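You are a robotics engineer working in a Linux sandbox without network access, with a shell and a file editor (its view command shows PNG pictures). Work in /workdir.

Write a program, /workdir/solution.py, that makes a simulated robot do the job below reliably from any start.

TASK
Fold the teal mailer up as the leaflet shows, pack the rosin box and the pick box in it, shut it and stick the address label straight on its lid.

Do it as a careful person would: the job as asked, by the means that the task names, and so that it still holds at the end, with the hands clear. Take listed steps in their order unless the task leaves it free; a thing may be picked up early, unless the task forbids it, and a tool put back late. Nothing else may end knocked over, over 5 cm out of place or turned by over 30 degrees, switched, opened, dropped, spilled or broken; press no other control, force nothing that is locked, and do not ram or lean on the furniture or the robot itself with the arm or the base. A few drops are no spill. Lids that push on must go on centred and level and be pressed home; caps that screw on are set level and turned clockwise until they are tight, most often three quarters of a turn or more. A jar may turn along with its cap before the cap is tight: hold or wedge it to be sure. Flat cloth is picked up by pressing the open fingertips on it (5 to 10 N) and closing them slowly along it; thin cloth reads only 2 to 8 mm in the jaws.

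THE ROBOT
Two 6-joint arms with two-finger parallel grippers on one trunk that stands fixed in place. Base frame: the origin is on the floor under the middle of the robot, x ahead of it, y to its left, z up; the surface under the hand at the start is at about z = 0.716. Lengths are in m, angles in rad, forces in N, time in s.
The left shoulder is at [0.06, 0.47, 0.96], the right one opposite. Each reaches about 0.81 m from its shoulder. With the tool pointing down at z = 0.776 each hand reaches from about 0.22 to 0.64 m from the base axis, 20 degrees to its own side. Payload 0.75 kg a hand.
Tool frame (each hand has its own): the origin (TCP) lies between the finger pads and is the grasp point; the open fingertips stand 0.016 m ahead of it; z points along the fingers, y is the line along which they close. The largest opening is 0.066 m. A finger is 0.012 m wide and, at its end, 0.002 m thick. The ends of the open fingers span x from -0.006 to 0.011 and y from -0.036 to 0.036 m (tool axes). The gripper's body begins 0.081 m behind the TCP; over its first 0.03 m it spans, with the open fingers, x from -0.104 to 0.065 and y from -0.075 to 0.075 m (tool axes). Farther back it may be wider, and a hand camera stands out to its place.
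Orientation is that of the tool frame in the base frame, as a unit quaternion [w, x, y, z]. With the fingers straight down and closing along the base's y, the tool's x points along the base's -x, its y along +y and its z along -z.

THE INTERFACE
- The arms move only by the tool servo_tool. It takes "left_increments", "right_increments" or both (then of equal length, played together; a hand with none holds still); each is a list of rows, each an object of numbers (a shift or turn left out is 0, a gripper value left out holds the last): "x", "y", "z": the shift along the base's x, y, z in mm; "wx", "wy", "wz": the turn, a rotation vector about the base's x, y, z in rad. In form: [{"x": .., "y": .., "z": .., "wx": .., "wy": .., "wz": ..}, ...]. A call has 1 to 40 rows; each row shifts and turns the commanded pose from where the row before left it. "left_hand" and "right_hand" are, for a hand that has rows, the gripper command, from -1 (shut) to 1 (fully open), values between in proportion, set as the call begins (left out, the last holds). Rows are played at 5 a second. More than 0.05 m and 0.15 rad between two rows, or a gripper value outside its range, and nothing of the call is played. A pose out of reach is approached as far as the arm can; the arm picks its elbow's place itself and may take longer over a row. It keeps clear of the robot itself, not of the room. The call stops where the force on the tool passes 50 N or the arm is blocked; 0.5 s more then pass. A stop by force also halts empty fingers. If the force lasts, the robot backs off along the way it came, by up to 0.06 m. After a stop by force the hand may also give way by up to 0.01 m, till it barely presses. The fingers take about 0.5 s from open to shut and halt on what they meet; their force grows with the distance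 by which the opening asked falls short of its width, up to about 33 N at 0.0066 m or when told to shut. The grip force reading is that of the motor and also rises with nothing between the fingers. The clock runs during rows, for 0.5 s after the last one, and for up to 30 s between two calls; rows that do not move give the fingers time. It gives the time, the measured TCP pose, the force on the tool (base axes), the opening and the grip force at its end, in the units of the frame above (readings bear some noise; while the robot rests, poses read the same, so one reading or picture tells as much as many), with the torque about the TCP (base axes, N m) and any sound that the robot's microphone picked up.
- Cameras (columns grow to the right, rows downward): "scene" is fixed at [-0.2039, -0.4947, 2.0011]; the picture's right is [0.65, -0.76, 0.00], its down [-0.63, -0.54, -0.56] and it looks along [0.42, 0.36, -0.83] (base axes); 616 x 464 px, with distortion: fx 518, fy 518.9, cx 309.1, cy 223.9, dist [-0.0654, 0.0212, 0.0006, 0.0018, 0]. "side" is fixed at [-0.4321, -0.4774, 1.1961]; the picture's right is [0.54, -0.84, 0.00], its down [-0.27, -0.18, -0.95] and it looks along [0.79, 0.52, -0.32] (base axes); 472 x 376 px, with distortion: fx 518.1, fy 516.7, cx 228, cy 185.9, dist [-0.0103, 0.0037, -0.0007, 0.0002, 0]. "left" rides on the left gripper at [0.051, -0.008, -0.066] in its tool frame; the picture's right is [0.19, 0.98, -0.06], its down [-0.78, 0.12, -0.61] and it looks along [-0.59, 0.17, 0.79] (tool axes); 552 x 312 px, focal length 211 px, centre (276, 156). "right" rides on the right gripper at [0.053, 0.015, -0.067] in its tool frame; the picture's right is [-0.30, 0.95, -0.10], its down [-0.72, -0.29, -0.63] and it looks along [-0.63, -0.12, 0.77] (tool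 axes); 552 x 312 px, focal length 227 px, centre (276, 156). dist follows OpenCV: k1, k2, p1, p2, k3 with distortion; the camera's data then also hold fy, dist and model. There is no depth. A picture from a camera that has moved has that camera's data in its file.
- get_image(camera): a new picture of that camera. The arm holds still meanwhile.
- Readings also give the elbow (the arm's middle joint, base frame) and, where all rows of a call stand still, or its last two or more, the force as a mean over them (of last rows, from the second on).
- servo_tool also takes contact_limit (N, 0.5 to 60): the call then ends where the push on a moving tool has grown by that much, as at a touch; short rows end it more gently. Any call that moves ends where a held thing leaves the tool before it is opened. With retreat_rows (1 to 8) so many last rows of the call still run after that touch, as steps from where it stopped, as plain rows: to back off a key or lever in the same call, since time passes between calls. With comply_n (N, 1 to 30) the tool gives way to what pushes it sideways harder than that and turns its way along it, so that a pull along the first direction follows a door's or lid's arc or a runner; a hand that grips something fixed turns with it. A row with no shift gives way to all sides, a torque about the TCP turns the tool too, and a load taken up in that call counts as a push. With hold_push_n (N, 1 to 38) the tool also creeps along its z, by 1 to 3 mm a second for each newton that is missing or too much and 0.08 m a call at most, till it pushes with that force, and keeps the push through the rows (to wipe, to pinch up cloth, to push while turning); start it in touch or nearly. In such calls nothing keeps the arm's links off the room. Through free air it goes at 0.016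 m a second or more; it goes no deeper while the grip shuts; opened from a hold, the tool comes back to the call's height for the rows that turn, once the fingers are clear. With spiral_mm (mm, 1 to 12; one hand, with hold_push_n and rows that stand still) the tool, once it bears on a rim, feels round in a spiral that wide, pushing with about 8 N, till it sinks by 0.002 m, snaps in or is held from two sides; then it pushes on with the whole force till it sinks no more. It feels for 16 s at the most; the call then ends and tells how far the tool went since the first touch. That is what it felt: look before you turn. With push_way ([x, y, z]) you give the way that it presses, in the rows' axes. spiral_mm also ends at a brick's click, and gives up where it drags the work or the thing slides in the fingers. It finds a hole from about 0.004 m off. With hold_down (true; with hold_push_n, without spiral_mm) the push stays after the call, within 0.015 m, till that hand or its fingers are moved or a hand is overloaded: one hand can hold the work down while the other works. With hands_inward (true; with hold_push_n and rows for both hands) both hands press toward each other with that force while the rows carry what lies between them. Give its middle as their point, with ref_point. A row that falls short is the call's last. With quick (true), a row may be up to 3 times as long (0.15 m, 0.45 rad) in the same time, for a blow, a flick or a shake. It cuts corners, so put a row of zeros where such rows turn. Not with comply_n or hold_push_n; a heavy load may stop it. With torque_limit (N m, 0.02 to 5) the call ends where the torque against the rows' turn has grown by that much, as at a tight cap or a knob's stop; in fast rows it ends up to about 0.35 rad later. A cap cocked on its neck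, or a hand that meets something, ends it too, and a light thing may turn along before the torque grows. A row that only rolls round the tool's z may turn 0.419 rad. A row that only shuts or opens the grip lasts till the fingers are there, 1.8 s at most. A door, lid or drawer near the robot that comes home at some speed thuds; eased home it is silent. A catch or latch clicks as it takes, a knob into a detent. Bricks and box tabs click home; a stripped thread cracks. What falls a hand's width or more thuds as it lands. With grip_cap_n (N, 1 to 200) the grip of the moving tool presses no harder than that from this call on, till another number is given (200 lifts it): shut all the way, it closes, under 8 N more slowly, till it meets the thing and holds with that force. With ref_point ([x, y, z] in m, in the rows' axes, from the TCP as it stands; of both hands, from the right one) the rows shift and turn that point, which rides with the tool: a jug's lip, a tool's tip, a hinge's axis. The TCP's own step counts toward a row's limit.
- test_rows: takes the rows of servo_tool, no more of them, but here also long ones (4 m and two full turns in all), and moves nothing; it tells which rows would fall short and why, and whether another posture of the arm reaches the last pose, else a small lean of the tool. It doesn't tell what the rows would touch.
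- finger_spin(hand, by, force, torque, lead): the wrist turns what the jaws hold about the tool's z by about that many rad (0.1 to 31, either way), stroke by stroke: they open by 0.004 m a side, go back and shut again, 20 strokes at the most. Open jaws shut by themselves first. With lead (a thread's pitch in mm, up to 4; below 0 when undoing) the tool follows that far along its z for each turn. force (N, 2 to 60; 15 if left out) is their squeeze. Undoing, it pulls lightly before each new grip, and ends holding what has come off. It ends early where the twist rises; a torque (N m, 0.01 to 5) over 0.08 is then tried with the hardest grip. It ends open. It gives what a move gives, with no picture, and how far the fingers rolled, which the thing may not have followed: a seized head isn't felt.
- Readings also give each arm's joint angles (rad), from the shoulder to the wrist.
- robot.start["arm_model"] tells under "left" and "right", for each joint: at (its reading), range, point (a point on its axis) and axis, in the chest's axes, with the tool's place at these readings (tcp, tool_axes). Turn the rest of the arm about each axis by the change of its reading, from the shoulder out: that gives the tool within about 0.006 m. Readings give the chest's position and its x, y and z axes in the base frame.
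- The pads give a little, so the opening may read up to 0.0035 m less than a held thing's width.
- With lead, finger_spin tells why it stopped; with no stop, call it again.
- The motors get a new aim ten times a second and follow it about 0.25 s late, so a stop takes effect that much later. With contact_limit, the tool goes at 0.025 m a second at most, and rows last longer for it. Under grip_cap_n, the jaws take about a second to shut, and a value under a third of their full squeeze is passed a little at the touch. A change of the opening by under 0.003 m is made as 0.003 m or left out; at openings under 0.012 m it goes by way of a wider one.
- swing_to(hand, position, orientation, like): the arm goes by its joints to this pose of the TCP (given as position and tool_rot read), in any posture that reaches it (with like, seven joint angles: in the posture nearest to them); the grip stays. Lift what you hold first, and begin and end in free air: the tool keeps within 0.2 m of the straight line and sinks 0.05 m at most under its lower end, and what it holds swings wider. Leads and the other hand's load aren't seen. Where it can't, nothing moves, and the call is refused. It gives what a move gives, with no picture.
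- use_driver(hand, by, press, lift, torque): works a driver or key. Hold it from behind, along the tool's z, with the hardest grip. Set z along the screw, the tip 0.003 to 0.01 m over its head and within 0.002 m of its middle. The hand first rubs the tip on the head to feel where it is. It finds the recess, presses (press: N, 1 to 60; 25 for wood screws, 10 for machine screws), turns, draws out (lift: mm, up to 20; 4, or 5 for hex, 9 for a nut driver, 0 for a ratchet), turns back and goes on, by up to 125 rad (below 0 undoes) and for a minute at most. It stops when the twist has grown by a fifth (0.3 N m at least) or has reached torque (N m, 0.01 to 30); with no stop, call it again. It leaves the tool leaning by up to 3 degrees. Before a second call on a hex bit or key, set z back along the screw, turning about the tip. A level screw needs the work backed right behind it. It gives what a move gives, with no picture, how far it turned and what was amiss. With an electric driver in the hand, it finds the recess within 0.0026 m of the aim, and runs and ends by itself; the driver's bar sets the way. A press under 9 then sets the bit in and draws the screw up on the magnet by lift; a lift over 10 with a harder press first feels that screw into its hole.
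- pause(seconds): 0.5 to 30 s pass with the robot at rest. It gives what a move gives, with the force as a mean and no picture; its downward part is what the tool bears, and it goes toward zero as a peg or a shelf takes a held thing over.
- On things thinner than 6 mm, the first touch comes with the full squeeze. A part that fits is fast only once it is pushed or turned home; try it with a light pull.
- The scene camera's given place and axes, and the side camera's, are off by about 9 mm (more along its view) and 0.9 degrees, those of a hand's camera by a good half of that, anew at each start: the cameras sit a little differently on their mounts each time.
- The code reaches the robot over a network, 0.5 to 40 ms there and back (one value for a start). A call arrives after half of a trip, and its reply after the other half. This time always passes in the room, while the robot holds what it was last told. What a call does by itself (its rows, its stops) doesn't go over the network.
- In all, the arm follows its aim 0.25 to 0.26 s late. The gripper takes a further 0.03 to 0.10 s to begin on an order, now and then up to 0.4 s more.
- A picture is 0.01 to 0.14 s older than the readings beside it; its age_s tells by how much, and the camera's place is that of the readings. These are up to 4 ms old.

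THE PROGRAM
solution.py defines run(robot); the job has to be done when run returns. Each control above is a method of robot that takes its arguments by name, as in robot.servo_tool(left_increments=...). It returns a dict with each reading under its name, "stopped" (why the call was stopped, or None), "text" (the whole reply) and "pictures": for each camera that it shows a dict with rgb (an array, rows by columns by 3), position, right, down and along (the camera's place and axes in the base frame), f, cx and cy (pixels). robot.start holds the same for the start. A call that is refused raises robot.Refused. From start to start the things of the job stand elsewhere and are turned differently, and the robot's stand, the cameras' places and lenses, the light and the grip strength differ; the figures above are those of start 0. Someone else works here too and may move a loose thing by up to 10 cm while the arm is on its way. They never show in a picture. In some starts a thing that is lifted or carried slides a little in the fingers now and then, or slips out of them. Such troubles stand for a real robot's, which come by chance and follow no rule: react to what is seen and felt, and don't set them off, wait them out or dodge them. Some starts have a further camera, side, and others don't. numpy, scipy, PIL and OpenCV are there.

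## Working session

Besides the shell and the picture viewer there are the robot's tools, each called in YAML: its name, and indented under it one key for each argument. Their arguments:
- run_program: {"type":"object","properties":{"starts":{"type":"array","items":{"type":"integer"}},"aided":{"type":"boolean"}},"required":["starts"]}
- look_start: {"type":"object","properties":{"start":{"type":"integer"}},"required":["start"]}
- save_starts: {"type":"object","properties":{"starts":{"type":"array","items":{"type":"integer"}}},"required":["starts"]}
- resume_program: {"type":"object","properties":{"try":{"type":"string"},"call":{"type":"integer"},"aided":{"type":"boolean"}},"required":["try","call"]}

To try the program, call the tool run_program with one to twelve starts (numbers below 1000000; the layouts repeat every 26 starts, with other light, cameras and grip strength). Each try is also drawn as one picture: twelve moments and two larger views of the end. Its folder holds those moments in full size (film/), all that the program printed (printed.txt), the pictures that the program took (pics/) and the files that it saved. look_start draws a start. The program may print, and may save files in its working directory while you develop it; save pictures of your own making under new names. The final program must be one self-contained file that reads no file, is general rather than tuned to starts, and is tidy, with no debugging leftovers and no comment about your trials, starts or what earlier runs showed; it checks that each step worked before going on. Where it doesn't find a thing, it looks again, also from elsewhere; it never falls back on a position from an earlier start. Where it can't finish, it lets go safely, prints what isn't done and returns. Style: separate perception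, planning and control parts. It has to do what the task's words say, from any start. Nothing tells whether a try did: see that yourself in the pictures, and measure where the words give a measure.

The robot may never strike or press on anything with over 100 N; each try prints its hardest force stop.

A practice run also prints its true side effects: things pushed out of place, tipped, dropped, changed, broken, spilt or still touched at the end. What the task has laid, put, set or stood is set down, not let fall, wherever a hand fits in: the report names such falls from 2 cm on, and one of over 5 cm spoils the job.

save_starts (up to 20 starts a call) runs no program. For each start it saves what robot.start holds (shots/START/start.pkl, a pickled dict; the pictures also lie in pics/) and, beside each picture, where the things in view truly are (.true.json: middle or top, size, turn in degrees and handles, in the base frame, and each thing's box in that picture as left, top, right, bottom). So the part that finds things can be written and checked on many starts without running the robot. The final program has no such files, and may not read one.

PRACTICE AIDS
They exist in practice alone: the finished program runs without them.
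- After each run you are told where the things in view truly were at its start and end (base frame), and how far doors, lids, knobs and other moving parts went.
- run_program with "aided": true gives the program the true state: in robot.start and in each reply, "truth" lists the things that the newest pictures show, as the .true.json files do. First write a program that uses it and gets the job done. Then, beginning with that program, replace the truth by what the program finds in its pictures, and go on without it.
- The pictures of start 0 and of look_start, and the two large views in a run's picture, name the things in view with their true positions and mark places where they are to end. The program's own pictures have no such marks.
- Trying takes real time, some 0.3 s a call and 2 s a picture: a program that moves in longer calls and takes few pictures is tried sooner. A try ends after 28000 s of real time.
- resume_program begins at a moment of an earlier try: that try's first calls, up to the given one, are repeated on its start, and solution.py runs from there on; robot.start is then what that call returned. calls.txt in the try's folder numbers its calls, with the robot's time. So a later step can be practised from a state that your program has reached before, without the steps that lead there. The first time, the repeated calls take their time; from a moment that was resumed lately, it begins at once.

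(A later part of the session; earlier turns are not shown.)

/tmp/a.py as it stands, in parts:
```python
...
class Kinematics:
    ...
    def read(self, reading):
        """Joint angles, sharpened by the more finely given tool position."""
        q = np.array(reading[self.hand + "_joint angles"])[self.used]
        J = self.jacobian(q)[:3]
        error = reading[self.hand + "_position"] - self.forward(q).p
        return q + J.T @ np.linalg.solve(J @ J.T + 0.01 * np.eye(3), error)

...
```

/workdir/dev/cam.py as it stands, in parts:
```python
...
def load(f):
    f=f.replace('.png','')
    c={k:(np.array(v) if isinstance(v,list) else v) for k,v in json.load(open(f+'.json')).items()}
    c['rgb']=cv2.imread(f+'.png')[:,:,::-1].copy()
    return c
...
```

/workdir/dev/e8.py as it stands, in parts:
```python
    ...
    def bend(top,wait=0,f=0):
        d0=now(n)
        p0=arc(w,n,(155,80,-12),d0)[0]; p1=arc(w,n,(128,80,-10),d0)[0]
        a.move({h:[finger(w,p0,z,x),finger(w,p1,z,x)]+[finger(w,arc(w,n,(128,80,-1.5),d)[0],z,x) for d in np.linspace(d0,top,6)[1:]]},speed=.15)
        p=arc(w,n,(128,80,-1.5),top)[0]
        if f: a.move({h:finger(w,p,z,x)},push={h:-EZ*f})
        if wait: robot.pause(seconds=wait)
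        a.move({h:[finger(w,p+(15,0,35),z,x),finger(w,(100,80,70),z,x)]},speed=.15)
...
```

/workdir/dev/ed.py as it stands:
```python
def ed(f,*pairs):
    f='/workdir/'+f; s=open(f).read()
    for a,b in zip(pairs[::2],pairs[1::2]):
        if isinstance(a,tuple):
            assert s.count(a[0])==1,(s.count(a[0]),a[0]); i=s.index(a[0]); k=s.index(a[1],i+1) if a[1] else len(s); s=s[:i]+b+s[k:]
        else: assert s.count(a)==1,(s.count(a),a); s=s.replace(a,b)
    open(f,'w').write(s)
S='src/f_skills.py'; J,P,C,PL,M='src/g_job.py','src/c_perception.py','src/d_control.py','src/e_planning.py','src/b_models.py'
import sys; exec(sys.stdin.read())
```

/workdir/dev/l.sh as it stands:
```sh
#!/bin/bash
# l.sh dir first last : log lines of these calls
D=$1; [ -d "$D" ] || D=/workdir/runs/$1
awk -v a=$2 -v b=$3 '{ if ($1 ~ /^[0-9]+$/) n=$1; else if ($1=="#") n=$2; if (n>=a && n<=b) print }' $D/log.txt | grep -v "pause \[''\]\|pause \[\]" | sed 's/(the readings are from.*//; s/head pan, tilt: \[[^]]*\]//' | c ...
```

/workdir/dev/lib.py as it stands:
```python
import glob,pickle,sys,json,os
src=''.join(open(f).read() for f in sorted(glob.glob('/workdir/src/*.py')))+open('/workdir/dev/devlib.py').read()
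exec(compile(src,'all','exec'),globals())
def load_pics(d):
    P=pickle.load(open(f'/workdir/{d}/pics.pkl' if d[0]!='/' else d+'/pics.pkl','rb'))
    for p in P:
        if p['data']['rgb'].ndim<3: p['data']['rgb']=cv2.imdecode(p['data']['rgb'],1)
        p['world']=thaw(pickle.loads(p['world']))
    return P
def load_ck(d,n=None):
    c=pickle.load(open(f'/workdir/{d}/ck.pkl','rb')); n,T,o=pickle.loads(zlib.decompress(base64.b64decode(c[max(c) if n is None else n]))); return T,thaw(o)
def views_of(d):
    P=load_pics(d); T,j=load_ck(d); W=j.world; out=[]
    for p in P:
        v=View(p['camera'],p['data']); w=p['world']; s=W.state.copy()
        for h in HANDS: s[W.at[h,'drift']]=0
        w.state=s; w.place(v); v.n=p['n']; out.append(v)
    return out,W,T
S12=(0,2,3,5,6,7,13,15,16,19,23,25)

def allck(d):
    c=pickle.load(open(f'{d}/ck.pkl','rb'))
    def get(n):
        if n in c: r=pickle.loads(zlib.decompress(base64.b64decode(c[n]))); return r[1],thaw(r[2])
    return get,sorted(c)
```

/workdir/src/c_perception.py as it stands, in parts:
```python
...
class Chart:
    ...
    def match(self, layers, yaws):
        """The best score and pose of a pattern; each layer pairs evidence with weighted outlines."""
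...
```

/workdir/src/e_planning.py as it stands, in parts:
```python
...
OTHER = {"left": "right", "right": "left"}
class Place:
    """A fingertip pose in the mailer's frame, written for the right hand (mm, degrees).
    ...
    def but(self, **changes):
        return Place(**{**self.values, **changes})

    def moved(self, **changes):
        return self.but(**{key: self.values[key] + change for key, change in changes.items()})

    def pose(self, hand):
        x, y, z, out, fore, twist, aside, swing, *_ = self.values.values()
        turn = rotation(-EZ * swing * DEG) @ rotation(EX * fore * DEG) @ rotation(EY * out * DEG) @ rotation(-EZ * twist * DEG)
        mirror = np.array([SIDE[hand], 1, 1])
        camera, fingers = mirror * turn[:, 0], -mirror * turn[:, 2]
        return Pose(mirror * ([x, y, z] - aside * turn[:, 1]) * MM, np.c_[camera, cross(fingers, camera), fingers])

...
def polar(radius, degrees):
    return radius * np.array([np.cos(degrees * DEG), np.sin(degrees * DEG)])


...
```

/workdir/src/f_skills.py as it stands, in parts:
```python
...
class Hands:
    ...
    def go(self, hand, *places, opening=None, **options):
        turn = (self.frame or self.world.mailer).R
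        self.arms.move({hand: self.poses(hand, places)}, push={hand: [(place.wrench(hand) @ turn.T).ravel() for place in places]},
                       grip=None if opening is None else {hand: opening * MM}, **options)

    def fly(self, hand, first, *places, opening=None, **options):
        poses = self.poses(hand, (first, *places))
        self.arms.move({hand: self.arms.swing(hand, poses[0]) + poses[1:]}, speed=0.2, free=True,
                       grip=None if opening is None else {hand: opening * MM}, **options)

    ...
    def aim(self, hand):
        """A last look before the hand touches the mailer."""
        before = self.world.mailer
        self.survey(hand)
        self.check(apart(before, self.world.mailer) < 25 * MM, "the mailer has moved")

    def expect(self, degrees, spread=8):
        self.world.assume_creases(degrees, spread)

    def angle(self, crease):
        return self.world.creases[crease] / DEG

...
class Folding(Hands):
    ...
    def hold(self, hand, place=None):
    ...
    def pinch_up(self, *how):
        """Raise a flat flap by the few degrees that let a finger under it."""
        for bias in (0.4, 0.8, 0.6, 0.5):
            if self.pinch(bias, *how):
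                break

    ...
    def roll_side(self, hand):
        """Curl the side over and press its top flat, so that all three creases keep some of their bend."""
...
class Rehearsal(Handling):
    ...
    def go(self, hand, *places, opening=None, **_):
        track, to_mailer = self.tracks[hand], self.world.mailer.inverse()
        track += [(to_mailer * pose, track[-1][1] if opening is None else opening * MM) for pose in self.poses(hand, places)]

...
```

```bash
cd /workdir && for a in "264 298 331" "271 300 345" "278 292 323"; do set -- $a; echo "=== $1"; CUT=130 dev/l.sh 117_start$1 $2 $3 | grep -v "^  note\|tight"; done
```

```text
=== 264
300 L -195,-9,5 | M395,3,723/-91 
301 L -159,-6,53 e-4,2,1 | LT=12 LI=48 M396,2,723/-91 
302 L -69,-7,93 e-2,2,-1 w44.0 | LO=63 LT=8 LI=75 M396,2,723/-91/tilt1 
303 L -207,-20,137 | LO=27 LT=1 LI=46 M396,3,723/-91 
304 L -200,15,62 w14.0 | 
305 L -62,15,68 e0,0,-6 F-4,-5,16 w13.6 | LBE=97 LO=74 LT=11 LI=104 M396,3,722/-91 
306 L -62,16,68 F-8,-12,40 | LBE=98 LT=12 LI=103 
307 pause ['']
308 L -211,-16,144 | back=84 LBE=95? LT=1 LI=59 M396,2,723/-91 
  see 512/744 533/699 539/709 err -2,0/-0.3 lid+4 LO-32 LT+28 LI-24
  WRONG LO 42 is 74 LT 29 is 1
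# 311 square_front left
312 L -37,-59,51 e-2,-3,-3 w44.0 | LBE=90 LO=40 M396,3,723/-91 
313 L -35,-48,54 | front=89 LO=39 
314 L -119,-49,129 | 
# 314 lock_side left
315 L -159,-5,65 w50.0 | LO=33 LT=4 LI=82 M396,3,722/-91 
316 L -74,-4,54 | LBE=95 LO=90 LT=8 LI=97 
317 L -73,-3,42 | LT=10 LI=119 M397,3,722/-91 
318 L -84,-2,31 e4,0,5 w41.8 | LFE=92 LBE=90 LT=14 LI=138 
319 L -86,-1,32 e6,1,7 w33.4 | LFE=90 LT=24 LI=134 M397,3,723/-91 
320 L -88,-2,34 e7,1,8 w26.0 | LT=36 LI=129 M397,3,722/-91  stopped in row 3 (left hand): the held thing left the tool; the comman
321 R 144,5,5 F3,-7,33 | M397,3,723/-91 
322 L -89,-2,35 e6,0,9 w18.0 | LT=44 LI=128 
323 L -90,-2,35 e5,1,9 F0,-4,16 w18.4 | LT=49 LI=124 M397,3,722/-91 
324 L -92,-2,29 e3,1,3 F8,1,19 w17.6 | LT=58 LI=122 
325 L -93,-2,28 e2,1,1 F7,1,22 w17.2 | LT=60 LI=119 
326 L -93,-2,26 e2,1,0 F7,2,24 | LT=61 
327 L -93,-2,25 e2,1,-1 F5,0,27 w17.6 | LT=62 LI=118 
328 L -93,-2,25 e2,1,-1 F2,-1,23 | LI=117 
329 L -91,-2,33 e4,1,3 w16.0 | LT=61 LI=119 RO=3 M397,3,727/-91/tilt3 
330 L -89,-3,32 w40.0 | LFE=89 LBE=89 LO=89 LT=47 LI=113 M397,3,723/-91 
331 L -113,-34,102 e17,-14,-18 F32,8,-19 w44.0 | LFE=90 LBE=90 LO=90 LT=46 LI=124 RO=-13 RT=10 RI=17 M374,27,779/-87/tilt15 
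TROUBLE 331 the tabs did not click into their slots < lock_side fold_side
# 331 recover
=== 271
300 L -185,-1,74 w66.0 | LI=7 M392,-6,724/-90
301 L -194,-8,51 |
302 R 146,-1,14 w59.7 |
303 R 146,0,6 F1,-3,24 |
304 R 146,0,6 F2,-3,31 | RT=1
305 R 146,0,6 F2,-5,32 |
  see 411/661 402/622 err -2,2/0.4
309 L -194,-8,5 | M393,-6,724/-90
310 L -159,-6,54 e-3,2,1 | LT=13 LI=48
311 L -67,-9,94 w43.9 | LO=11
312 L -207,-21,137 | LI=49 M393,-5,724/-90
313 L -202,14,62 e-2,-1,0 w13.9 |
314 L -63,15,69 e-1,0,-5 F-4,-6,16 | LFE=106 LBE=106 LO=49 LT=10 LI=110
315 L -61,16,68 F-2,-9,37 w12.9 | LFE=119 LBE=119 LO=52
317 L -212,-16,144 w13.9 | front=86 back=86 LFE=127? LBE=127? LT=1 LI=65
  see 385/678 415/651 415/615 err -2,1/0.3 LFE-34 LBE-33 LO-27
  WRONG LFE 93 is 127 LBE 95 is 127 LO 26 is 52
# 320 square_front left
321 L -36,-57,53 w43.9 | LFE=95 LBE=94 LO=25
322 L -35,-49,55 | front=89
323 L -119,-49,129 |
# 323 lock_side left
324 L -158,-5,67 w50.2 |
325 L -76,-3,54 e-2,1,1 | LFE=119 LBE=118 LO=42 LT=9 LI=132 M395,-6,724/-90
326 L -74,-2,41 | front=79 LFE=100 LBE=100 LO=34 LT=8 LI=133
327 L -88,-1,27 w42.2 | LFE=95 LBE=94 LO=18 LI=141
328 L -91,-1,28 e1,1,3 w33.3 | LO=17 LT=7 LI=143
329 L -93,-1,29 e1,1,3 w26.1 | LO=18 LI=144
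330 L -92,-2,34 e2,1,8 w7.3 | LFE=86 LO=21 LT=8 LI=150 RO=2 M395,-6,727/-90/tilt2
331 L -95,-2,29 e0,1,3 w8.6 | LFE=84 LO=16 LT=7 LI=149 M395,-6,724/-90
332 L -105,3,19 e-10,6,-7 w6.9 | LFE=74 LI=155
333 L -104,4,17 e-10,7,-9 | front=93 LFE=75 LT=10
334 L -104,4,17 e-9,7,-9 | LFE=76
335 L -104,5,17 e-9,7,-9 |
336 L -104,5,16 e-9,7,-10 F1,6,15 |
337 L -97,3,34 e-2,5,4 w5.3 | front=88 LFE=81 LO=14 RO=4 M394,-6,731/-90/tilt4
338 L -88,-3,33 w40.3 | front=86 LFE=83 LO=13 LT=5 LI=141 RFE=93 M394,-6,724/-90
339 L -130,-21,120 | LO=16 LT=1 LI=93
TROUBLE 339 the tabs did not click into their slots < lock_side fold_side
# 339 recover
340 L -129,-32,205 w62.4 | back=78
341 L -304,-90,259 w66.0 |
342 R 194,0,71 w66.0 |
343 R 295,-91,259 |
  see 496/1263 603/1184 648/1176 err 7,3/-3.4 front-8 back+4 LO-6 LT+83 LW+8 RW-8
  WRONG LT 84 is 1 RW -7 is 1
=== 278
293 L -194,-9,5 |
294 L -158,-6,54 e-2,2,1 | LT=12 LI=50 M387,14,713/-93
295 L -69,-7,94 e-2,2,-1 w44.2 | LO=61 LT=8 LI=77 RO=1 M387,14,714/-93/tilt1
296 L -208,-20,138 | LT=1 LI=46 M387,14,713/-93
297 L -201,14,62 w14.0 | LO=26 M388,14,713/-93
298 L -63,17,68 e-1,2,-6 | LBE=103 LO=73 LT=11 LI=105
299 L -63,18,68 e-1,3,0 F-3,-2,38 | LBE=104 LT=12 LI=104
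301 L -211,-14,145 e1,1,1 | back=87 LFE=92? LBE=102? LO=72? LT=2 LI=60
  see 417/653 563/705 549/662 err -1,2/0.5 LI-14
# 304 square_front left
305 L -40,-57,50 e-5,0,-4 w43.9 | LFE=88 LBE=94 LO=38
306 L -35,-47,55 | front=90
307 L -119,-48,129 |
# 307 lock_side left
308 L -160,-2,65 e-1,2,-1 w49.9 | LO=31 LI=83
309 L -76,-3,53 e-2,1,0 | LFE=89 LO=89 LI=99
310 L -73,-2,42 | LFE=90 LO=90 LI=119
311 L -84,-2,30 e3,0,5 w41.9 | LBE=90 LI=139
312 L -86,-1,30 e6,1,5 w33.8 | LI=135
313 L -87,-2,32 e7,0,6 w26.9 | LI=130
314 L -89,-2,34 e6,0,8 w18.6 | LI=128
315 L -89,-2,33 e5,0,7 | LI=124
316 L -92,-2,31 e3,0,5 F10,3,17 w16.1 | LI=120
317 L -92,-2,30 e3,0,4 F6,-1,22 | LI=119
318 L -92,-2,30 e3,0,4 F-4,-6,22 |
319 L -92,-2,30 e3,0,4 F0,-5,21 |
320 L -91,-2,29 e3,0,3 F-1,-5,24 |
321 L -91,-2,33 e4,0,3 w16.1 | RO=1 M388,14,715/-93/tilt1
322 L -88,-2,34 e1,1,2 w40.0 | LFE=89 LO=89 LI=111 M388,14,713/-93
323 L -130,-20,122 e0,0,2 | LBE=89 LO=52 LI=76
TROUBLE 323 the tabs did not click into their slots < lock_side fold_side
# 323 recover
```

```bash
cd /workdir && cat dev/side.sh; grep -n "curl\|(216, 3)" -A1 /tmp/src_bak10/f_skills.py | cut -c1-200; cat > dev/curl.py <<'E'
import sys,re,glob
for d in sorted(sum([glob.glob(f'runs/{r}_*') for r in sys.argv[1:]],[])):
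    st={}; out={'L':[], 'R':[]}; side=None; hist=[]
    for l in open(d+'/log.txt'):
        m=re.match(r'# \d+ fold_side (\w)',l)
        if m: side=m[1].upper() if not out[m[1].upper()] else None
        if '|' not in l: continue
        for k,v in re.findall(r'(\w+)=(-?\d+)',l.split('|')[1]): st[k]=int(v)
        m=re.match(r'\d+ ([LR]) (-?\d+),(-?\d+),(-?\d+)',l)
        if side and m and m[1]==side:
            x,y,z=abs(int(m[2])),int(m[3]),int(m[4]); s='%2d/%2d/%3d'%tuple(st.get(side+k,0) for k in 'OTI')
            if 'w4' in l and 85<z<110 and x<90 and not out[side]: out[side].append(s)
            elif 0<len(out[side])<6: out[side].append(s)
    print(d[5:].ljust(13),' | '.join(' '.join(out[s][i] for i in (0,2,3,4) if i<len(out[s])) for s in 'LR'))
E
python3 dev/curl.py 103 105 110 117
```

```text
#!/bin/bash
cd /workdir; d=$(ls -d runs/* | tail -1); awk '{ if ($2=="snap") { o="   "; for(i=3;i<=NF;i++) if ($i ~ /^[LR][OTI]=|^M[0-9]|^L[FB]E/) o=o" "$i; print p o; p="" } else { if (p!="") print p; p=$0; if ($0 !~ /heard/) sub(/\|.*/,"",p) } } END {print p}' $d/log.txt | cut -c1-150
286:        curl = ((216, 3), (211, 22), (200, 45), (180, 73), (150, 92), (115, 104), (85, 104))
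287:        self.go(hand, *[hook.but(x=x, z=z, fore=np.interp(x, (120, 200), (16, 4))) for x, z in curl])
288-        self.go(hand, hook.but(x=140, z=125, fore=16), hook.but(x=240, y=-20, z=135))
103_start123   | 
103_start127   | 
103_start58    | 
103_start59    | 
103_start63    | 
103_start64    | 
103_start65    | 
103_start68    | 90/93/ 86 90/93/ 86 90/93/ 86 90/93/ 86
103_start77    | 90/93/ 86 90/93/ 86 90/93/ 86 90/93/ 86
103_start88    | 
105_start114   | 
105_start153   | 
105_start78    | 
105_start79    | 
105_start80    | 
105_start81    | 
105_start86    | 
105_start93    | 
105_start95    | 
105_start96    | 
110_start201  68/10/ 62 30/ 1/ 33 91/33/ 67 87/80/ 27 | 70/11/ 58 30/ 1/ 30 90/40/ 60 88/94/ 31
110_start203  76/10/ 49 34/ 1/ 27 91/48/ 56 89/88/ 15 | 74/11/ 49 33/ 1/ 26 90/51/ 51 88/95/ 28
110_start204  72/10/ 53 32/ 1/ 29 91/38/ 62 88/93/ 31 | 
110_start206   | 
110_start210  70/10/ 61 31/ 1/ 32 91/35/ 65 88/94/ 32 | 68/11/ 61 30/ 1/ 32 90/33/ 67 86/93/ 14
110_start211  68/11/ 59 30/ 1/ 30 91/33/ 67 88/87/ 18 | 70/10/ 57 31/ 1/ 30 90/33/ 67 87/93/ 21
110_start214  76/10/ 46 34/ 1/ 26 90/52/ 52 90/80/ 24 | 76/10/ 46 34/ 1/ 25 89/70/ 39 88/99/ 27
110_start215  56/ 9/ 82 23/ 1/ 47 72/10/104 74/14/101 | 67/10/ 64 29/ 1/ 34 90/48/ 62 86/95/ 11
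110_start218  70/11/ 55 30/ 1/ 29 91/45/ 59 89/90/ 36 | 70/11/ 60 30/ 1/ 31 90/42/ 61 88/94/ 26
110_start220  82/ 8/ 32 38/ 2/ 20 90/70/ 36 91/88/ 27 | 84/ 8/ 30 38/ 3/ 21 90/88/ 24 90/98/ 23
110_start221  73/11/ 54 33/ 1/ 28 91/34/ 65 88/95/ 25 | 71/11/ 55 31/ 1/ 29 90/39/ 61 87/94/ 24
110_start222  67/10/ 64 29/ 1/ 34 92/20/ 79 87/90/ 26 | 65/11/ 67 28/ 1/ 35 90/25/ 75 86/92/ 18
117_start260  76/ 9/ 48 34/ 1/ 28 91/48/ 57 88/92/ 13 | 77/10/ 49 35/ 1/ 26 90/49/ 56 87/94/ 20
117_start261  76/10/ 45 34/ 1/ 25 90/64/ 46 90/86/ 17 | 78/ 9/ 40 35/ 1/ 23 89/70/ 39 88/98/ 13
117_start264  63/ 8/ 75 27/ 1/ 46 74/11/104 74/12/103 | 64/17/ 62 27/ 6/ 32 90/61/ 51 87/95/ 15
117_start265  78/10/ 45 35/ 1/ 25 90/59/ 52 88/88/ 16 | 76/10/ 48 34/ 1/ 26 90/53/ 54 87/95/ 16
117_start268  62/ 8/ 73 26/ 1/ 42 91/15/ 84 86/88/ 22 | 66/11/ 66 29/ 1/ 34 90/30/ 70 86/93/ 14
117_start269  76/ 9/ 50 34/ 1/ 28 91/35/ 65 88/86/ 18 | 78/11/ 40 35/ 3/ 22 89/69/ 38 88/97/ 19
117_start271  11/13/ 48 11/13/ 49 49/10/110 52/10/110 | 
117_start275  79/ 9/ 40 35/ 1/ 23 90/72/ 36 90/86/ 27 | 77/10/ 43 35/ 2/ 24 90/50/ 50 88/98/ 28
117_start276   | 
117_start277  67/10/ 65 29/ 1/ 35 91/34/ 66 88/83/ 22 | 66/11/ 63 28/ 1/ 33 90/32/ 68 86/93/ 16
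117_start278  61/ 8/ 77 26/ 1/ 46 73/11/105 73/12/104 | 
117_start283  70/10/ 60 31/ 1/ 32 91/41/ 62 89/91/ 38 | 66/11/ 64 28/ 1/ 33 90/24/ 75 85/93/ 14
```

```bash
cd /workdir && sed -i "s/if 'w4' in l and 85<z<110 and x<90 and not/if 85<z<115 and x<75 and -15<y<0 and not/" dev/curl.py && python3 dev/curl.py 097 101 103 105; grep -n "stiff\|mu\b\|friction" dev/sim.py | head -20 | cut -c1-220
```

```text
097_start101   1/15/ 56 26/ 3/ 26 89/65/ 46 89/86/ 17 |  1/16/ 59 24/ 3/ 28 90/52/ 56 88/95/ 20
097_start32    | 
097_start33    2/23/ 50 25/ 8/ 23 90/80/ 26 91/88/ 26 |  1/15/ 59 24/ 2/ 28 89/61/ 52 88/98/ 27
097_start39    1/15/ 60 25/ 3/ 28 89/76/ 38 90/85/ 18 |  1/14/ 58 25/14/ 28 90/38/ 62 86/93/ 16
097_start52    1/17/ 57 25/ 5/ 27 91/42/ 58 88/84/ 21 |  1/16/ 59 24/ 3/ 28 90/44/ 56 88/94/ 22
097_start53    1/16/ 57 25/ 3/ 27 90/50/ 55 89/83/ 22 |  3/15/ 59 24/ 3/ 28 90/51/ 56 88/96/ 25
097_start54    1/16/ 58 24/ 4/ 27 90/52/ 55 88/94/ 30 |  1/18/ 54 25/ 5/ 25 90/66/ 43 89/98/ 32
097_start60    2/17/ 55 25/ 5/ 26 89/66/ 44 89/90/ 33 |  1/17/ 56 24/ 4/ 26 90/49/ 53 87/95/ 18
097_start62    2/43/ 32 23/19/ 13 91/90/ 14 91/92/ 14 |  1/16/ 58 25/ 3/ 28 90/42/ 58 86/94/ 15
097_start76    2/15/ 57 25/ 3/ 27 91/48/ 53 88/91/ 32 |  1/15/ 58 24/ 3/ 27 90/62/ 49 88/98/ 32
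101_start101   1/17/ 56 24/ 5/ 26 90/63/ 48 89/86/ 18 |  1/15/ 57 25/ 2/ 27 90/44/ 56 87/94/ 22
101_start32    | 
101_start54    2/16/ 58 24/ 4/ 28 90/53/ 54 88/93/ 33 |  1/15/ 58 25/ 3/ 28 90/59/ 53 88/98/ 33
101_start55    1/25/ 50 24/ 9/ 22 90/76/ 28 90/93/ 11 |  1/15/ 57 25/ 2/ 27 90/61/ 50 88/98/ 30
101_start56    2/16/ 54 26/ 3/ 24 90/66/ 42 90/89/ 31 |  2/16/ 56 25/ 3/ 26 90/51/ 52 88/98/ 26
101_start57    2/16/ 61 24/ 3/ 29 91/44/ 58 88/88/ 17 |  1/19/ 53 25/ 6/ 24 88/74/ 35 88/98/ 23
101_start61    1/16/ 58 25/ 3/ 27 91/48/ 55 88/89/ 36 |  2/16/ 61 23/ 3/ 29 90/46/ 56 88/98/ 26
101_start66    2/18/ 55 25/ 5/ 26 90/64/ 47 89/87/ 16 |  1/15/ 57 26/ 2/ 27 90/34/ 66 86/93/ 16
101_start72    1/16/ 57 24/ 4/ 26 90/58/ 54 89/93/ 32 |  1/15/ 57 25/ 3/ 28 90/35/ 65 86/93/ 18
101_start97    2/18/ 55 24/ 6/ 26 89/63/ 48 89/85/ 30 |  1/17/ 57 24/ 4/ 26 90/39/ 60 87/94/ 21
103_start123   2/15/ 58 25/ 3/ 27 89/54/ 57 87/94/ 12 |  1/17/ 58 24/ 4/ 27 90/41/ 59 88/98/ 30
103_start127   2/15/ 58 25/ 3/ 27 90/58/ 54 89/85/ 20 |  2/16/ 58 24/ 3/ 28 90/35/ 65 86/93/ 19
103_start58    2/15/ 58 25/ 1/ 28 90/41/ 60 87/88/ 16 |  1/18/ 54 25/ 5/ 25 89/72/ 36 88/98/ 23
103_start59    1/16/ 56 25/ 3/ 26 90/43/ 58 89/81/ 25 |  2/15/ 57 26/ 2/ 26 90/57/ 54 88/98/ 27
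103_start63    1/16/ 56 25/ 3/ 26 91/41/ 58 88/90/ 33 |  1/14/ 59 25/14/ 27 90/30/ 69 86/93/ 18
103_start64    1/15/ 55 26/ 3/ 26 91/51/ 52 90/82/ 30 |  1/16/ 58 24/ 3/ 28 90/32/ 68 87/93/ 22
103_start65    2/15/ 56 26/ 3/ 26 90/69/ 39 90/86/ 30 |  1/33/ 40 24/13/ 17 90/98/ 18 91/99/ 18
103_start68    1/15/ 56 25/ 3/ 26 91/56/ 50 90/87/ 32 |  1/14/ 56 26/14/ 26 90/51/ 55 87/95/ 14
103_start77    1/16/ 60 24/ 4/ 28 89/60/ 53 88/84/ 22 |  1/14/ 57 25/14/ 27 90/45/ 59 86/95/ 10
103_start88    1/16/ 58 24/ 4/ 27 91/37/ 63 88/96/ 24 |  1/17/ 57 24/ 4/ 27 90/55/ 53 88/95/ 19
105_start114   2/15/ 59 24/ 3/ 28 91/44/ 58 89/89/ 36 |  1/15/ 61 24/ 2/ 29 90/32/ 67 85/93/ 14
105_start153   1/15/ 59 25/ 3/ 28 91/50/ 56 89/89/ 14 |  2/16/ 56 25/ 3/ 26 90/38/ 62 86/94/ 12
105_start78    1/16/ 58 24/ 3/ 27 90/43/ 57 88/87/ 16 |  1/14/ 59 26/14/ 28 90/37/ 63 86/93/ 17
105_start79   67/22/ 40 29/ 8/ 17 91/78/ 24 91/83/ 20 |  1/20/ 52 25/ 6/ 24 89/71/ 36 88/96/ 19
105_start80    1/16/ 54 26/ 4/ 25 90/66/ 43 90/87/ 16 |  1/15/ 58 25/ 2/ 27 90/58/ 55 88/96/ 21
105_start81    1/ 1/  7  1/ 1/ 43  1/ 1/ 43  1/ 1/ 43 | 
105_start86    1/15/ 56 25/ 3/ 26 91/39/ 61 88/84/ 21 |  1/14/ 58 25/14/ 27 90/34/ 66 87/93/ 19
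105_start93    1/15/ 58 25/ 3/ 27 91/43/ 57 88/94/ 30 |  1/16/ 58 25/ 3/ 28 90/48/ 56 88/95/ 26
105_start95    1/15/ 58 24/ 3/ 27 91/42/ 58 89/85/ 20 |  2/38/ 33 25/15/ 14 90/94/ 15 90/99/ 15
105_start96    1/16/ 57 25/ 4/ 27 91/60/ 50 89/89/ 20 |  1/14/ 59 25/14/ 28 90/41/ 60 86/94/ 12
5:OPT=dict(ratio=.62,band=10,stiff=1.2,mu=1.,mut=.7,err=0.,seed=0,src='/workdir/solution.py',out='/tmp/sim',resume='',call=0)
24:    W=f'<geom name="table" type="plane" pos="0 0 {zt}" size="2 2 1" rgba=".75 .52 .36 1" friction="{OPT["mut"]}"/>'+box('deck',(-.3,-.6,.78),(.172,.6,.82))
28:            rad=np.cross([0,0,1],p.axis); on=abs((o-p.pivot)@rad)<1e-5; L=np.ptp(o[on]@p.axis); k=OPT['stiff']*L*(2.3 if n.endswith('top') else 1)
29:            s=f'<joint name="{n}" axis="{f(p.axis)}" range="-2.2 2.97" stiffness="{k}" frictionloss="{.0565*OPT["stiff"]*OPT["band"]*DEG}" damping="{k*.06}" armature="2e-5" solreffriction=".004 1" solimpfriction=".999
30:        s+=mesh(n,np.vstack([o-at+[0,0,z] for z in(-.00145,.00145)]),'.16 .58 .56 1',f'density="50" friction="{OPT["mut"]}" contype="2" conaffinity="15"')
35:        W+=f'<body name="{n}" pos="{f(t["centre"][:2])} {zt+h[2]}" quat="{yq(t)}">'+('<freejoint/>' if mass<.5 else '')+box(n,-h,h,c,f'mass="{mass}" friction=".45" conaffinity="15"')
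42:        k=kin[h]; H=h[0].upper(); col=f'contype="{bit}" conaffinity="{15-bit}" mass="0" friction="{OPT["mu"]}"'; prev=np.zeros(3); KP=[100,265,227,78,37,10.]
44:            W+=f'<body pos="{f(k.points[i]-prev)}" gravcomp="1"><inertial pos="0 0 0" mass=".3" diaginertia=".001 .001 .001"/><joint name="{h}{i}" axis="{f(k.axes[i])}" damping="{KP[i]*.1}" armature="{KP[i]*.0015}" fr
63:        s.qa={h:m.joint(h+'0').qposadr[0] for h in HANDS}; s.cq=np.array([m.joint(c).qposadr[0] for c in CREASES]); s.cj=np.array([m.joint(c).id for c in CREASES]); s.k0=m.jnt_stiffness[s.cj].copy()
103:        q=s.d.qpos[s.cq]; r=OPT['ratio']; e=q-s.set; q0=(10+19*.0565*OPT["stiff"]/s.k0)*DEG
105:        s.set+=np.where(abs(e)>q0,np.sign(e)*np.maximum(0,(r*.97*q-s.set)*np.sign(e)),0)*dt/12; s.m.qpos_spring[s.cq]=s.set; s.m.jnt_stiffness[s.cj]=s.k0; said=''
109:            if side in s.lock: s.m.qpos_spring[s.cq[ix]]=np.pi/2; s.m.jnt_stiffness[s.cj[ix]]=1
```

```bash
cd /workdir && grep -B14 -m1 "square_front" runs/105_start114/log.txt | cut -c1-130; echo; grep -B12 -m1 "square_front" runs/105_start81/log.txt | cut -c1-130; for r in 106 107 108 109; do echo == $r; d=runs/${r}_start81; awk '{ if ($2=="snap") { o="   "; for(i=3;i<=NF;i++) if ($i ~ /^[L][OTI]=/) o=o" "$i; print p o; p="" } else { if (p!="") print p; p=$0 } } END {print p}' $d/log.txt | grep -v "see\|tight" | sed 's/front=.*LO=/LO=/; s/ M[0-9].*//' | cut -c1-110 | head -16; done
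```

```text
327 L -195,-9,51 |
328 R 146,-1,13 e0,-1,-2 w60.0 |
329 R 146,0,7 F-3,0,19 | M405,9,725/-93
330 R 147,0,6 F-2,-2,31 |
331 R 147,0,6 F0,-6,32 |
  see 532/747 536/751 err 3,1/0.5
335 L -194,-8,6 |
336 L -53,-8,107 | LT=15 LI=59
337 L -207,-22,137 | LT=3 LI=28
338 L -202,16,62 w14.2 | LO=24
339 L -61,17,71 e1,2,-3 F0,-7,16 | LFE=100 LBE=98 LO=91 LT=44 LI=58 M405,9,724/-93
340 L -60,18,66 e2,3,-2 F1,-4,33 | LFE=92 LBE=92 LO=89 LT=89 LI=36
341 pause ['stops so far: 1']
342 L -212,-15,144 | front=85 back=85 LFE=91? LBE=91? LT=55 LI=38 M405,9,725/-93
# 342 square_front left

312 R 146,-1,5 F-2,-1,21 | M392,-4,724/-90
313 R 145,0,5 F-2,-3,31 | M393,-4,724/-90
314 R 146,0,5 F-1,-6,31 |
  see 518/673 515/668 err -2,0/-0.2
318 L -195,-8,6 |
319 L -50,-8,105 e2,1,-1 |
320 L -206,-20,137 | LI=43
321 L -201,16,62 w14.3 | LO=1
322 L -65,12,60 e-3,-3,-14 w13.6 | back=87 LBE=97 M394,-4,724/-91
323 L -64,13,57 e-2,-2,-11 F-4,-11,25 w12.9 | back=93 LBE=98 M398,-5,724/-92
324 pause []
325 L -212,-15,145 w14.3 | back=90 M399,-5,724/-92
# 325 square_front left
== 106
319 L -188,-7,4 e-5,1,-1 w66.1 | front=85? back=84? LFE=95 LBE=93 LT=-1 LI=6 LW=1? RFE=92 RBE=94 RT=1 RW=1
322 L -184,-7,22 e-6,1,-2 | LT=6 LI=16    LT=6 LI=16
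325 L -171,-7,46 e-4,1,-1 | LO=2 LT=14 LI=30
328 L -159,-7,60 e-2,1,-1 | LO=6 LI=40
331 L -148,-7,74 e-1,1,-1 | LO=13 LI=42    LO=13 LT=14 LI=42
334 L -135,-7,84 e-2,1,-1 | LO=15 LI=52 RO=1
337 L -121,-7,93 e-3,1,-1 | LI=62 RO=3
340 L -82,-8,105 |
343 L -52,-9,105 |    LT=14? LI=62?
346 L -206,-19,136 | LT=-1 LI=43    LT=-1 LI=43

== 107
319 L -188,-7,4 e-5,1,-1 w66.1 | front=85? back=84? LFE=95 LBE=93 LT=-1 LI=6 LW=1? RFE=92 RBE=94 RT=1 RW=1
321 L -186,-6,15 e-11,2,-3 | LT=2 LI=13
323 L -174,-2,38 e-12,6,1 | LT=8 LI=28
325 L -147,-7,56 e-1,3,0 | LO=8 LT=12 LI=42    LO=8 LT=12 LI=42
327 L -132,-7,69 e-2,3,-1 | LO=13 LT=14 LI=55    LO=13 LT=14 LI=55
329 L -113,-9,83 e-2,3,0 | LO=24 LI=68    LO=24 LT=14 LI=68
331 L -90,-11,95 | LO=42 LT=12 LI=71    LO=42 LT=12 LI=71
333 L -63,-11,102 | LO=61 LT=11 LI=69    LO=61 LT=11 LI=69
335 L -207,-19,137 | LO=26 LT=1 LI=36    LO=26? LT=1 LI=36
337 L -199,14,60 e1,-1,-2 w14.3 |
338 L -164,14,62 | LO=31 LT=2 LI=38    LO=31 LT=2 LI=38
340 L -136,13,76 e-1,-2,-4 | LO=49 LI=40 RO=1
342 L -101,15,98 | LO=64 LT=6 LI=51
344 L -70,15,96 | LO=85 LT=5 LI=49
346 L -62,17,85 e0,2,0 | LO=91 LT=10 LI=64    LO=91 LT=10 LI=64
348 L -62,18,75 e0,3,1 F-4,-7,21 | LFE=96 LBE=95 LT=17 LI=83    LO=91 LT=17 LI=83
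== 108
319 L -54,-9,96 w66.1 | front=85 back=84 LFE=95 LBE=93 LI=7? LW=1 RFE=92 RBE=94 RT=1 RW=1?
321 L -206,-20,137 | LT=-1 LI=51    LT=-1 LI=51
323 L -200,16,63 w14.3 |
324 L -65,12,60 e-3,-3,-14 w13.6 | back=88 LBE=98
326 L -63,13,56 e-1,-2,-12 F-5,-11,26 w12.9 | back=93 LBE=99
327 pause []
328 L -212,-15,145 w14.3 | back=90    LT=-1 LI=51
# 332 square_front left
333 L -37,-55,52 e-2,1,-1 w44.4 | LBE=93
334 L -34,-48,53 | front=89
335 L -120,-47,128 |
# 335 lock_side left
336 L -159,-4,65 w50.4 |
337 L -72,-3,40 |
338 L -86,-1,24 w42.3 |
339 L -92,-2,26 w33.3 |
== 109
319 L -159,-6,52 e-3,2,-1 w66.1 | front=85? back=84? LFE=95 LBE=93 LT=13 LI=46 LW=1 RFE=92 RBE=94 RT=1 RW=1?
321 L -145,-6,47 e-3,3,0 w44.4 | LO=8 LI=57    LO=8 LT=13 LI=57
323 L -67,-8,95 | LO=73 LT=10 LI=53    LO=73 LT=10 LI=53
325 L -207,-20,137 | LO=33 LT=1 LI=29    LO=33 LT=1 LI=29
327 L -202,17,62 e-2,2,0 w14.0 |
328 L -61,17,70 e1,2,-4 F-1,-3,16 | LFE=97 LBE=95 LO=91 LT=62 LI=49
330 L -61,17,68 e1,2,0 F2,-4,30 | LFE=91 LBE=93 LO=90 LT=93 LI=38
331 pause []
332 L -211,-13,145 e1,2,1 | LO=50 LT=57 LI=37
# 336 square_front left
337 L -36,-57,53 w44.1 | LFE=89 LBE=89
338 L -34,-47,52 e1,1,-2 | front=89
339 L -118,-46,130 e2,2,1 |
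# 339 lock_side left
340 L -160,-3,68 w50.0 |
341 L -73,-2,41 | LFE=92 LBE=91 LO=86 LT=74 LI=59
```

```bash
cd /workdir; python3 dev/ed.py <<'E'
ed(S,("    def roll_side(self, hand):","        top = Place(62, 15, 74, out=72)"),
'''    def roll_side(self, hand):
        """Lift the side by its inner wall and press its top flat, so that all three creases keep some of their bend."""
        def lifted(angle):
            lean = max(24 - angle, -28)
            reach, height = polar(70, angle + 1) + polar(36, 90 - lean)
            return hook.but(x=93.2 + reach, z=height, out=lean, twist=-90 + 0.08 * lean, aside=0)

        if self.angle(hand + " inner") < 45:
            self.pinch_up(hand, Place(159, 0, 1.5, twist=-90, aside=33), "out", -1)
            self.expect({hand + " inner": 6}, 4)
        hook = Place(227, -8, 3, out=4, fore=4.5, twist=-90, aside=-33)
        self.fly(hand, hook.moved(z=45), opening=66)
        self.hold(OTHER[hand])
        self.aim(hand)
        self.go(hand, hook, free=True)
        self.go(hand, *[hook.but(x=x, z=z) for x, z in ((216, 3), (211, 22), (200, 39))])
        self.go(hand, hook.but(x=191, z=44, out=10, aside=-16), opening=32)
        self.go(hand, lifted(8).but(out=12), lifted(8).but(out=12), opening=0)
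        self.go(hand, *map(lifted, range(14, 79, 8)), speed=0.06)
        self.go(hand, lifted(70), lifted(62), lifted(62).moved(z=30), hook.but(x=240, y=-20, z=135), opening=50)
''')
E
python3 - <<'E'
exec(open('/workdir/dev/lib.py').read())
for lean in (12,-28):
    for k in (0,0.08,-0.08):
        p=Place(0,0,0,out=lean,fore=4.5,twist=-90+k*lean).pose('right'); print(lean,k,p.R[:,1].round(3))
for a in (8,14,30,46,62,78):
    lean=max(24-a,-28); print(a,lean,(np.r_[93.2,0]+polar(70,a+1)+polar(36,90-lean)).round())
import pickle
for s in (271,278):
    c=pickle.load(open(f'/workdir/runs/117_start{s}/ck.pkl','rb')); print([k for k in sorted(c) if 270<k<312])
E
grep -n "fold_side" runs/117_start271/log.txt runs/117_start278/log.txt | head; CUT=330 dev/l.sh 117_start276 55 72; CUT=150 dev/l.sh 117_start277 190 216;  CUT=150 dev/l.sh 117_start269 192 206
```

```text
12 0 [ 0.978  0.016 -0.207]
12 0.08 [ 0.978 -0.    -0.209]
12 -0.08 [ 0.978  0.033 -0.206]
-28 0 [ 0.883 -0.037  0.468]
-28 0.08 [0.882 0.002 0.471]
-28 -0.08 [ 0.882 -0.076  0.465]
8 16 [172.  46.]
14 10 [167.  54.]
30 -6 [149.  72.]
46 -22 [127.  85.]
62 -28 [108.  94.]
78 -28 [ 90. 101.]
[272, 273, 274, 275, 276, 277, 279, 280, 281, 282, 287, 291, 292, 293, 294, 295, 296, 297, 298, 299, 300, 301, 302, 303, 304, 308, 309, 310, 311]
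[271, 275, 276, 277, 278, 279, 280, 281, 282, 283, 284, 285, 286, 287, 288, 292, 293, 294, 295, 296, 297, 298, 300, 304, 305, 306, 307, 308, 309, 310, 311]
runs/117_start271/log.txt:258:# 287 fold_side left
runs/117_start271/log.txt:309:TROUBLE 339 the tabs did not click into their slots < lock_side fold_side
runs/117_start271/log.txt:334:# 369 fold_side left
runs/117_start271/log.txt:353:TROUBLE 389 the side wall has slipped off the finger < roll_side fold_side
runs/117_start271/log.txt:388:# 429 fold_side left
runs/117_start271/log.txt:407:TROUBLE 449 the side wall has slipped off the finger < roll_side fold_side
runs/117_start271/log.txt:442:# 489 fold_side left
runs/117_start271/log.txt:461:TROUBLE 509 the side wall has slipped off the finger < roll_side fold_side
runs/117_start271/log.txt:486:# 539 fold_side left
runs/117_start278/log.txt:240:# 271 fold_side left
55 R 494,18,210 |
57 R 293,26,260 |
  note stand 0.47 378,600/-50
  note wall 0.48 786,-112/-81
  note feeder 0.81 390,-305/-88 err 5,6,3/4
  note pick box 0.53 382,304/110 err -4,2,-7/-5
  note rosin box 0.58 254,288/80 err 2,2,-9/2
  plan R370,40/-90 R L R L R L R L L L R L L R R L L
# 59 take_box left pick box
60 L -293,191,125 |
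  note pick box 0.96 386,302/115 err 0,0,-7/0
62 L -291,195,51 |
  note pick box 0.95 388,301/115 err 2,-1,-7/0
64 L -290,197,33 |
  note pick box 0.95 388,301/115 err 2,-1,-7/0
66 L -289,197,28 |
67 L -289,197,6 |
68 L -287,198,6 e2,2,0 w41.1 | P388,299,728/-65
69 L -290,195,37 | P384,301,760/-65/t1
70 L -311,8,37 e3,24,-1 | P195,297,760/-101 left hand out of reach, approached as far as the arm can: row 12 (row 12: the arm would meet the robot's body; short by 0.006 m an
TROUBLE 70 a move was cut short < move_box clear_boxes
# 70 recover
71 L -311,8,37 e3,24,-1 |
72 L -311,8,80 e0,0,3 | P201,296,802/-101/t65
190 L -101,-89,-1 e-2,-5,0 F6,-1,24 w58.8 | LFE=-1 M374,36,730/-88
191 L -101,-86,10 e-2,-9,-3 F-10,-13,29 w55.6 | front=30 LFE=-3
192 L -101,-86,10 e-2,-9,-3 F-10,-13,29 |
193 L -102,-78,73 e-3,1,-1 w65.8 | front=11 back=42 LFE=-2 RO=1 M377,36,761/-89/tilt31
# 193 pinch left fore
194 L -101,-85,30 e-2,0,-2 | back=40 LFE=-5 LO=1 M367,30,745/-95/tilt16
  see 233/825 366/866 err -4,1/-0.2 front-11 back-13 lid-4
  WRONG front -0 is 11 back 26 is 40
198 L -101,-85,4 e-2,-1,-2 | LFE=-2 LO=2 M368,30,732/-96/tilt2
199 L -100,-84,5 e-1,0,-2 | M369,29,733/-96/tilt3
200 L -100,-84,6 | LFE=-3 M370,29,734/-96/tilt4
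201 L -101,-87,0 e-2,-2,-2 w66.1 | front=10 LFE=-1 M368,30,730/-96
202 L -101,-87,0 e-2,-2,1 w65.5 | M369,32,732/-95/tilt2
203 L -101,-88,-1 e-2,-3,-1 F7,5,20 w64.8 | M369,32,731/-95/tilt1
204 L -101,-91,-1 e-2,-7,-1 F5,0,25 w57.4 | M363,33,731/-94
205 L -102,-87,10 e-3,-11,-2 F-15,-21,34 w55.6 | front=31 LFE=-3 M363,33,730/-94
206 L -102,-87,10 e-3,-11,-2 F-14,-21,34 | M364,33,730/-94
207 L -100,-78,73 w66.1 | front=12 LFE=-2 LO=-1 LT=1 M366,29,761/-96/tilt31
208 L -100,-87,60 | LFE=-8 LO=-4 M360,28,779/-97/tilt21
209 R -6,18,37 e-6,3,22 F14,-5,20 w60.9 | back=38 lid=-1 LFE=-11 LO=-13 RO=8 M357,39,761/-99/tilt22
210 R -8,18,34 e-8,3,29 F10,-5,36 | LO=-14 RBE=14 RO=11 M358,41,760/-99/tilt19
TROUBLE 210 the holding hand met something on its way down < hold raise_front_wall
# 210 recover
211 L -122,-99,63 e-5,-5,-77 | LFE=-6 LO=-7 RBE=13 RO=7 M348,55,763/-98/tilt25 stopped in row 8 (left hand): the arm was blocked (hand on something ou
212 R -16,10,34 F-1,-5,29 | M347,54,761/-99/tilt24
TROUBLE 212 a move was cut short < back_off recover
213 L -259,-88,255 e3,-1,-5 | back=44 RBE=12 RO=2 RW=1 M317,100,768/-105/tilt44
214 R 46,5,64 e1,-2,-5 w66.1 | LFE=-5 RO=1 M314,100,768/-106/tilt44
215 R 335,-35,256 e-1,-1,-4 |
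  see 240/1299 569/1313 563/1263 err -13,4/0.1 front+72 back-29 lid-24 tuck+10 LW-6 RW-6
  WRONG front 84 is 12 back 15 is 44 lid -24 is 0 tuck 10 is -0
192 R 102,-85,0 e3,-1,-1 F-3,0,17 | front=8 RFE=-1 M389,1,731/-88
193 R 103,-86,1 e4,-2,2 w65.3 | RFE=-2 M390,-1,733/-89/tilt2
194 R 104,-87,0 e5,-3,0 F-2,3,21 w64.7 | RFE=-1 M390,-1,732/-89/tilt1
195 R 104,-90,0 e5,-6,0 F-2,-1,24 w57.1 | back=38 M384,-2,732/-90
196 R 101,-85,11 e2,-8,-2 F11,-13,26 w56.1 | front=24 back=39 RFE=-2 M388,0,731/-90
197 R 101,-85,11 e2,-8,-2 F11,-12,27 |
198 R 99,-79,75 w65.9 | front=9 M385,3,763/-88/tilt34
199 R 100,-87,62 | back=38 RFE=-7 RO=-4 M382,4,782/-87/tilt21
200 L 6,19,40 e6,4,25 F-11,-7,22 w60.7 | back=23 LBE=5 LO=8 RFE=-11 RO=-13 M380,-6,763/-85/tilt22
201 L 7,28,29 e7,13,24 F-2,5,31 w59.2 | back=32 LBE=2 LO=6 LW=1 RFE=-12 RO=-8 RI=1 M370,-1,762/-84/tilt32
TROUBLE 201 the holding hand met something on its way down < hold raise_front_wall
# 201 recover
202 R 114,-96,145 | front=11 back=33 LO=5 RO=4 M330,-7,760/-82/tilt32
203 R 302,-92,261 | back=32
204 L -50,17,70 e2,-1,-1 w65.9 | LO=1 LI=1 M327,-7,760/-82/tilt32
205 L -299,-90,258 e0,-4,-2 | RO=1
  see 203/1403 719/1436 728/1342 err -4,-1/-0.4 front+40 back-33
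  WRONG front 51 is 11 back -1 is 32
```

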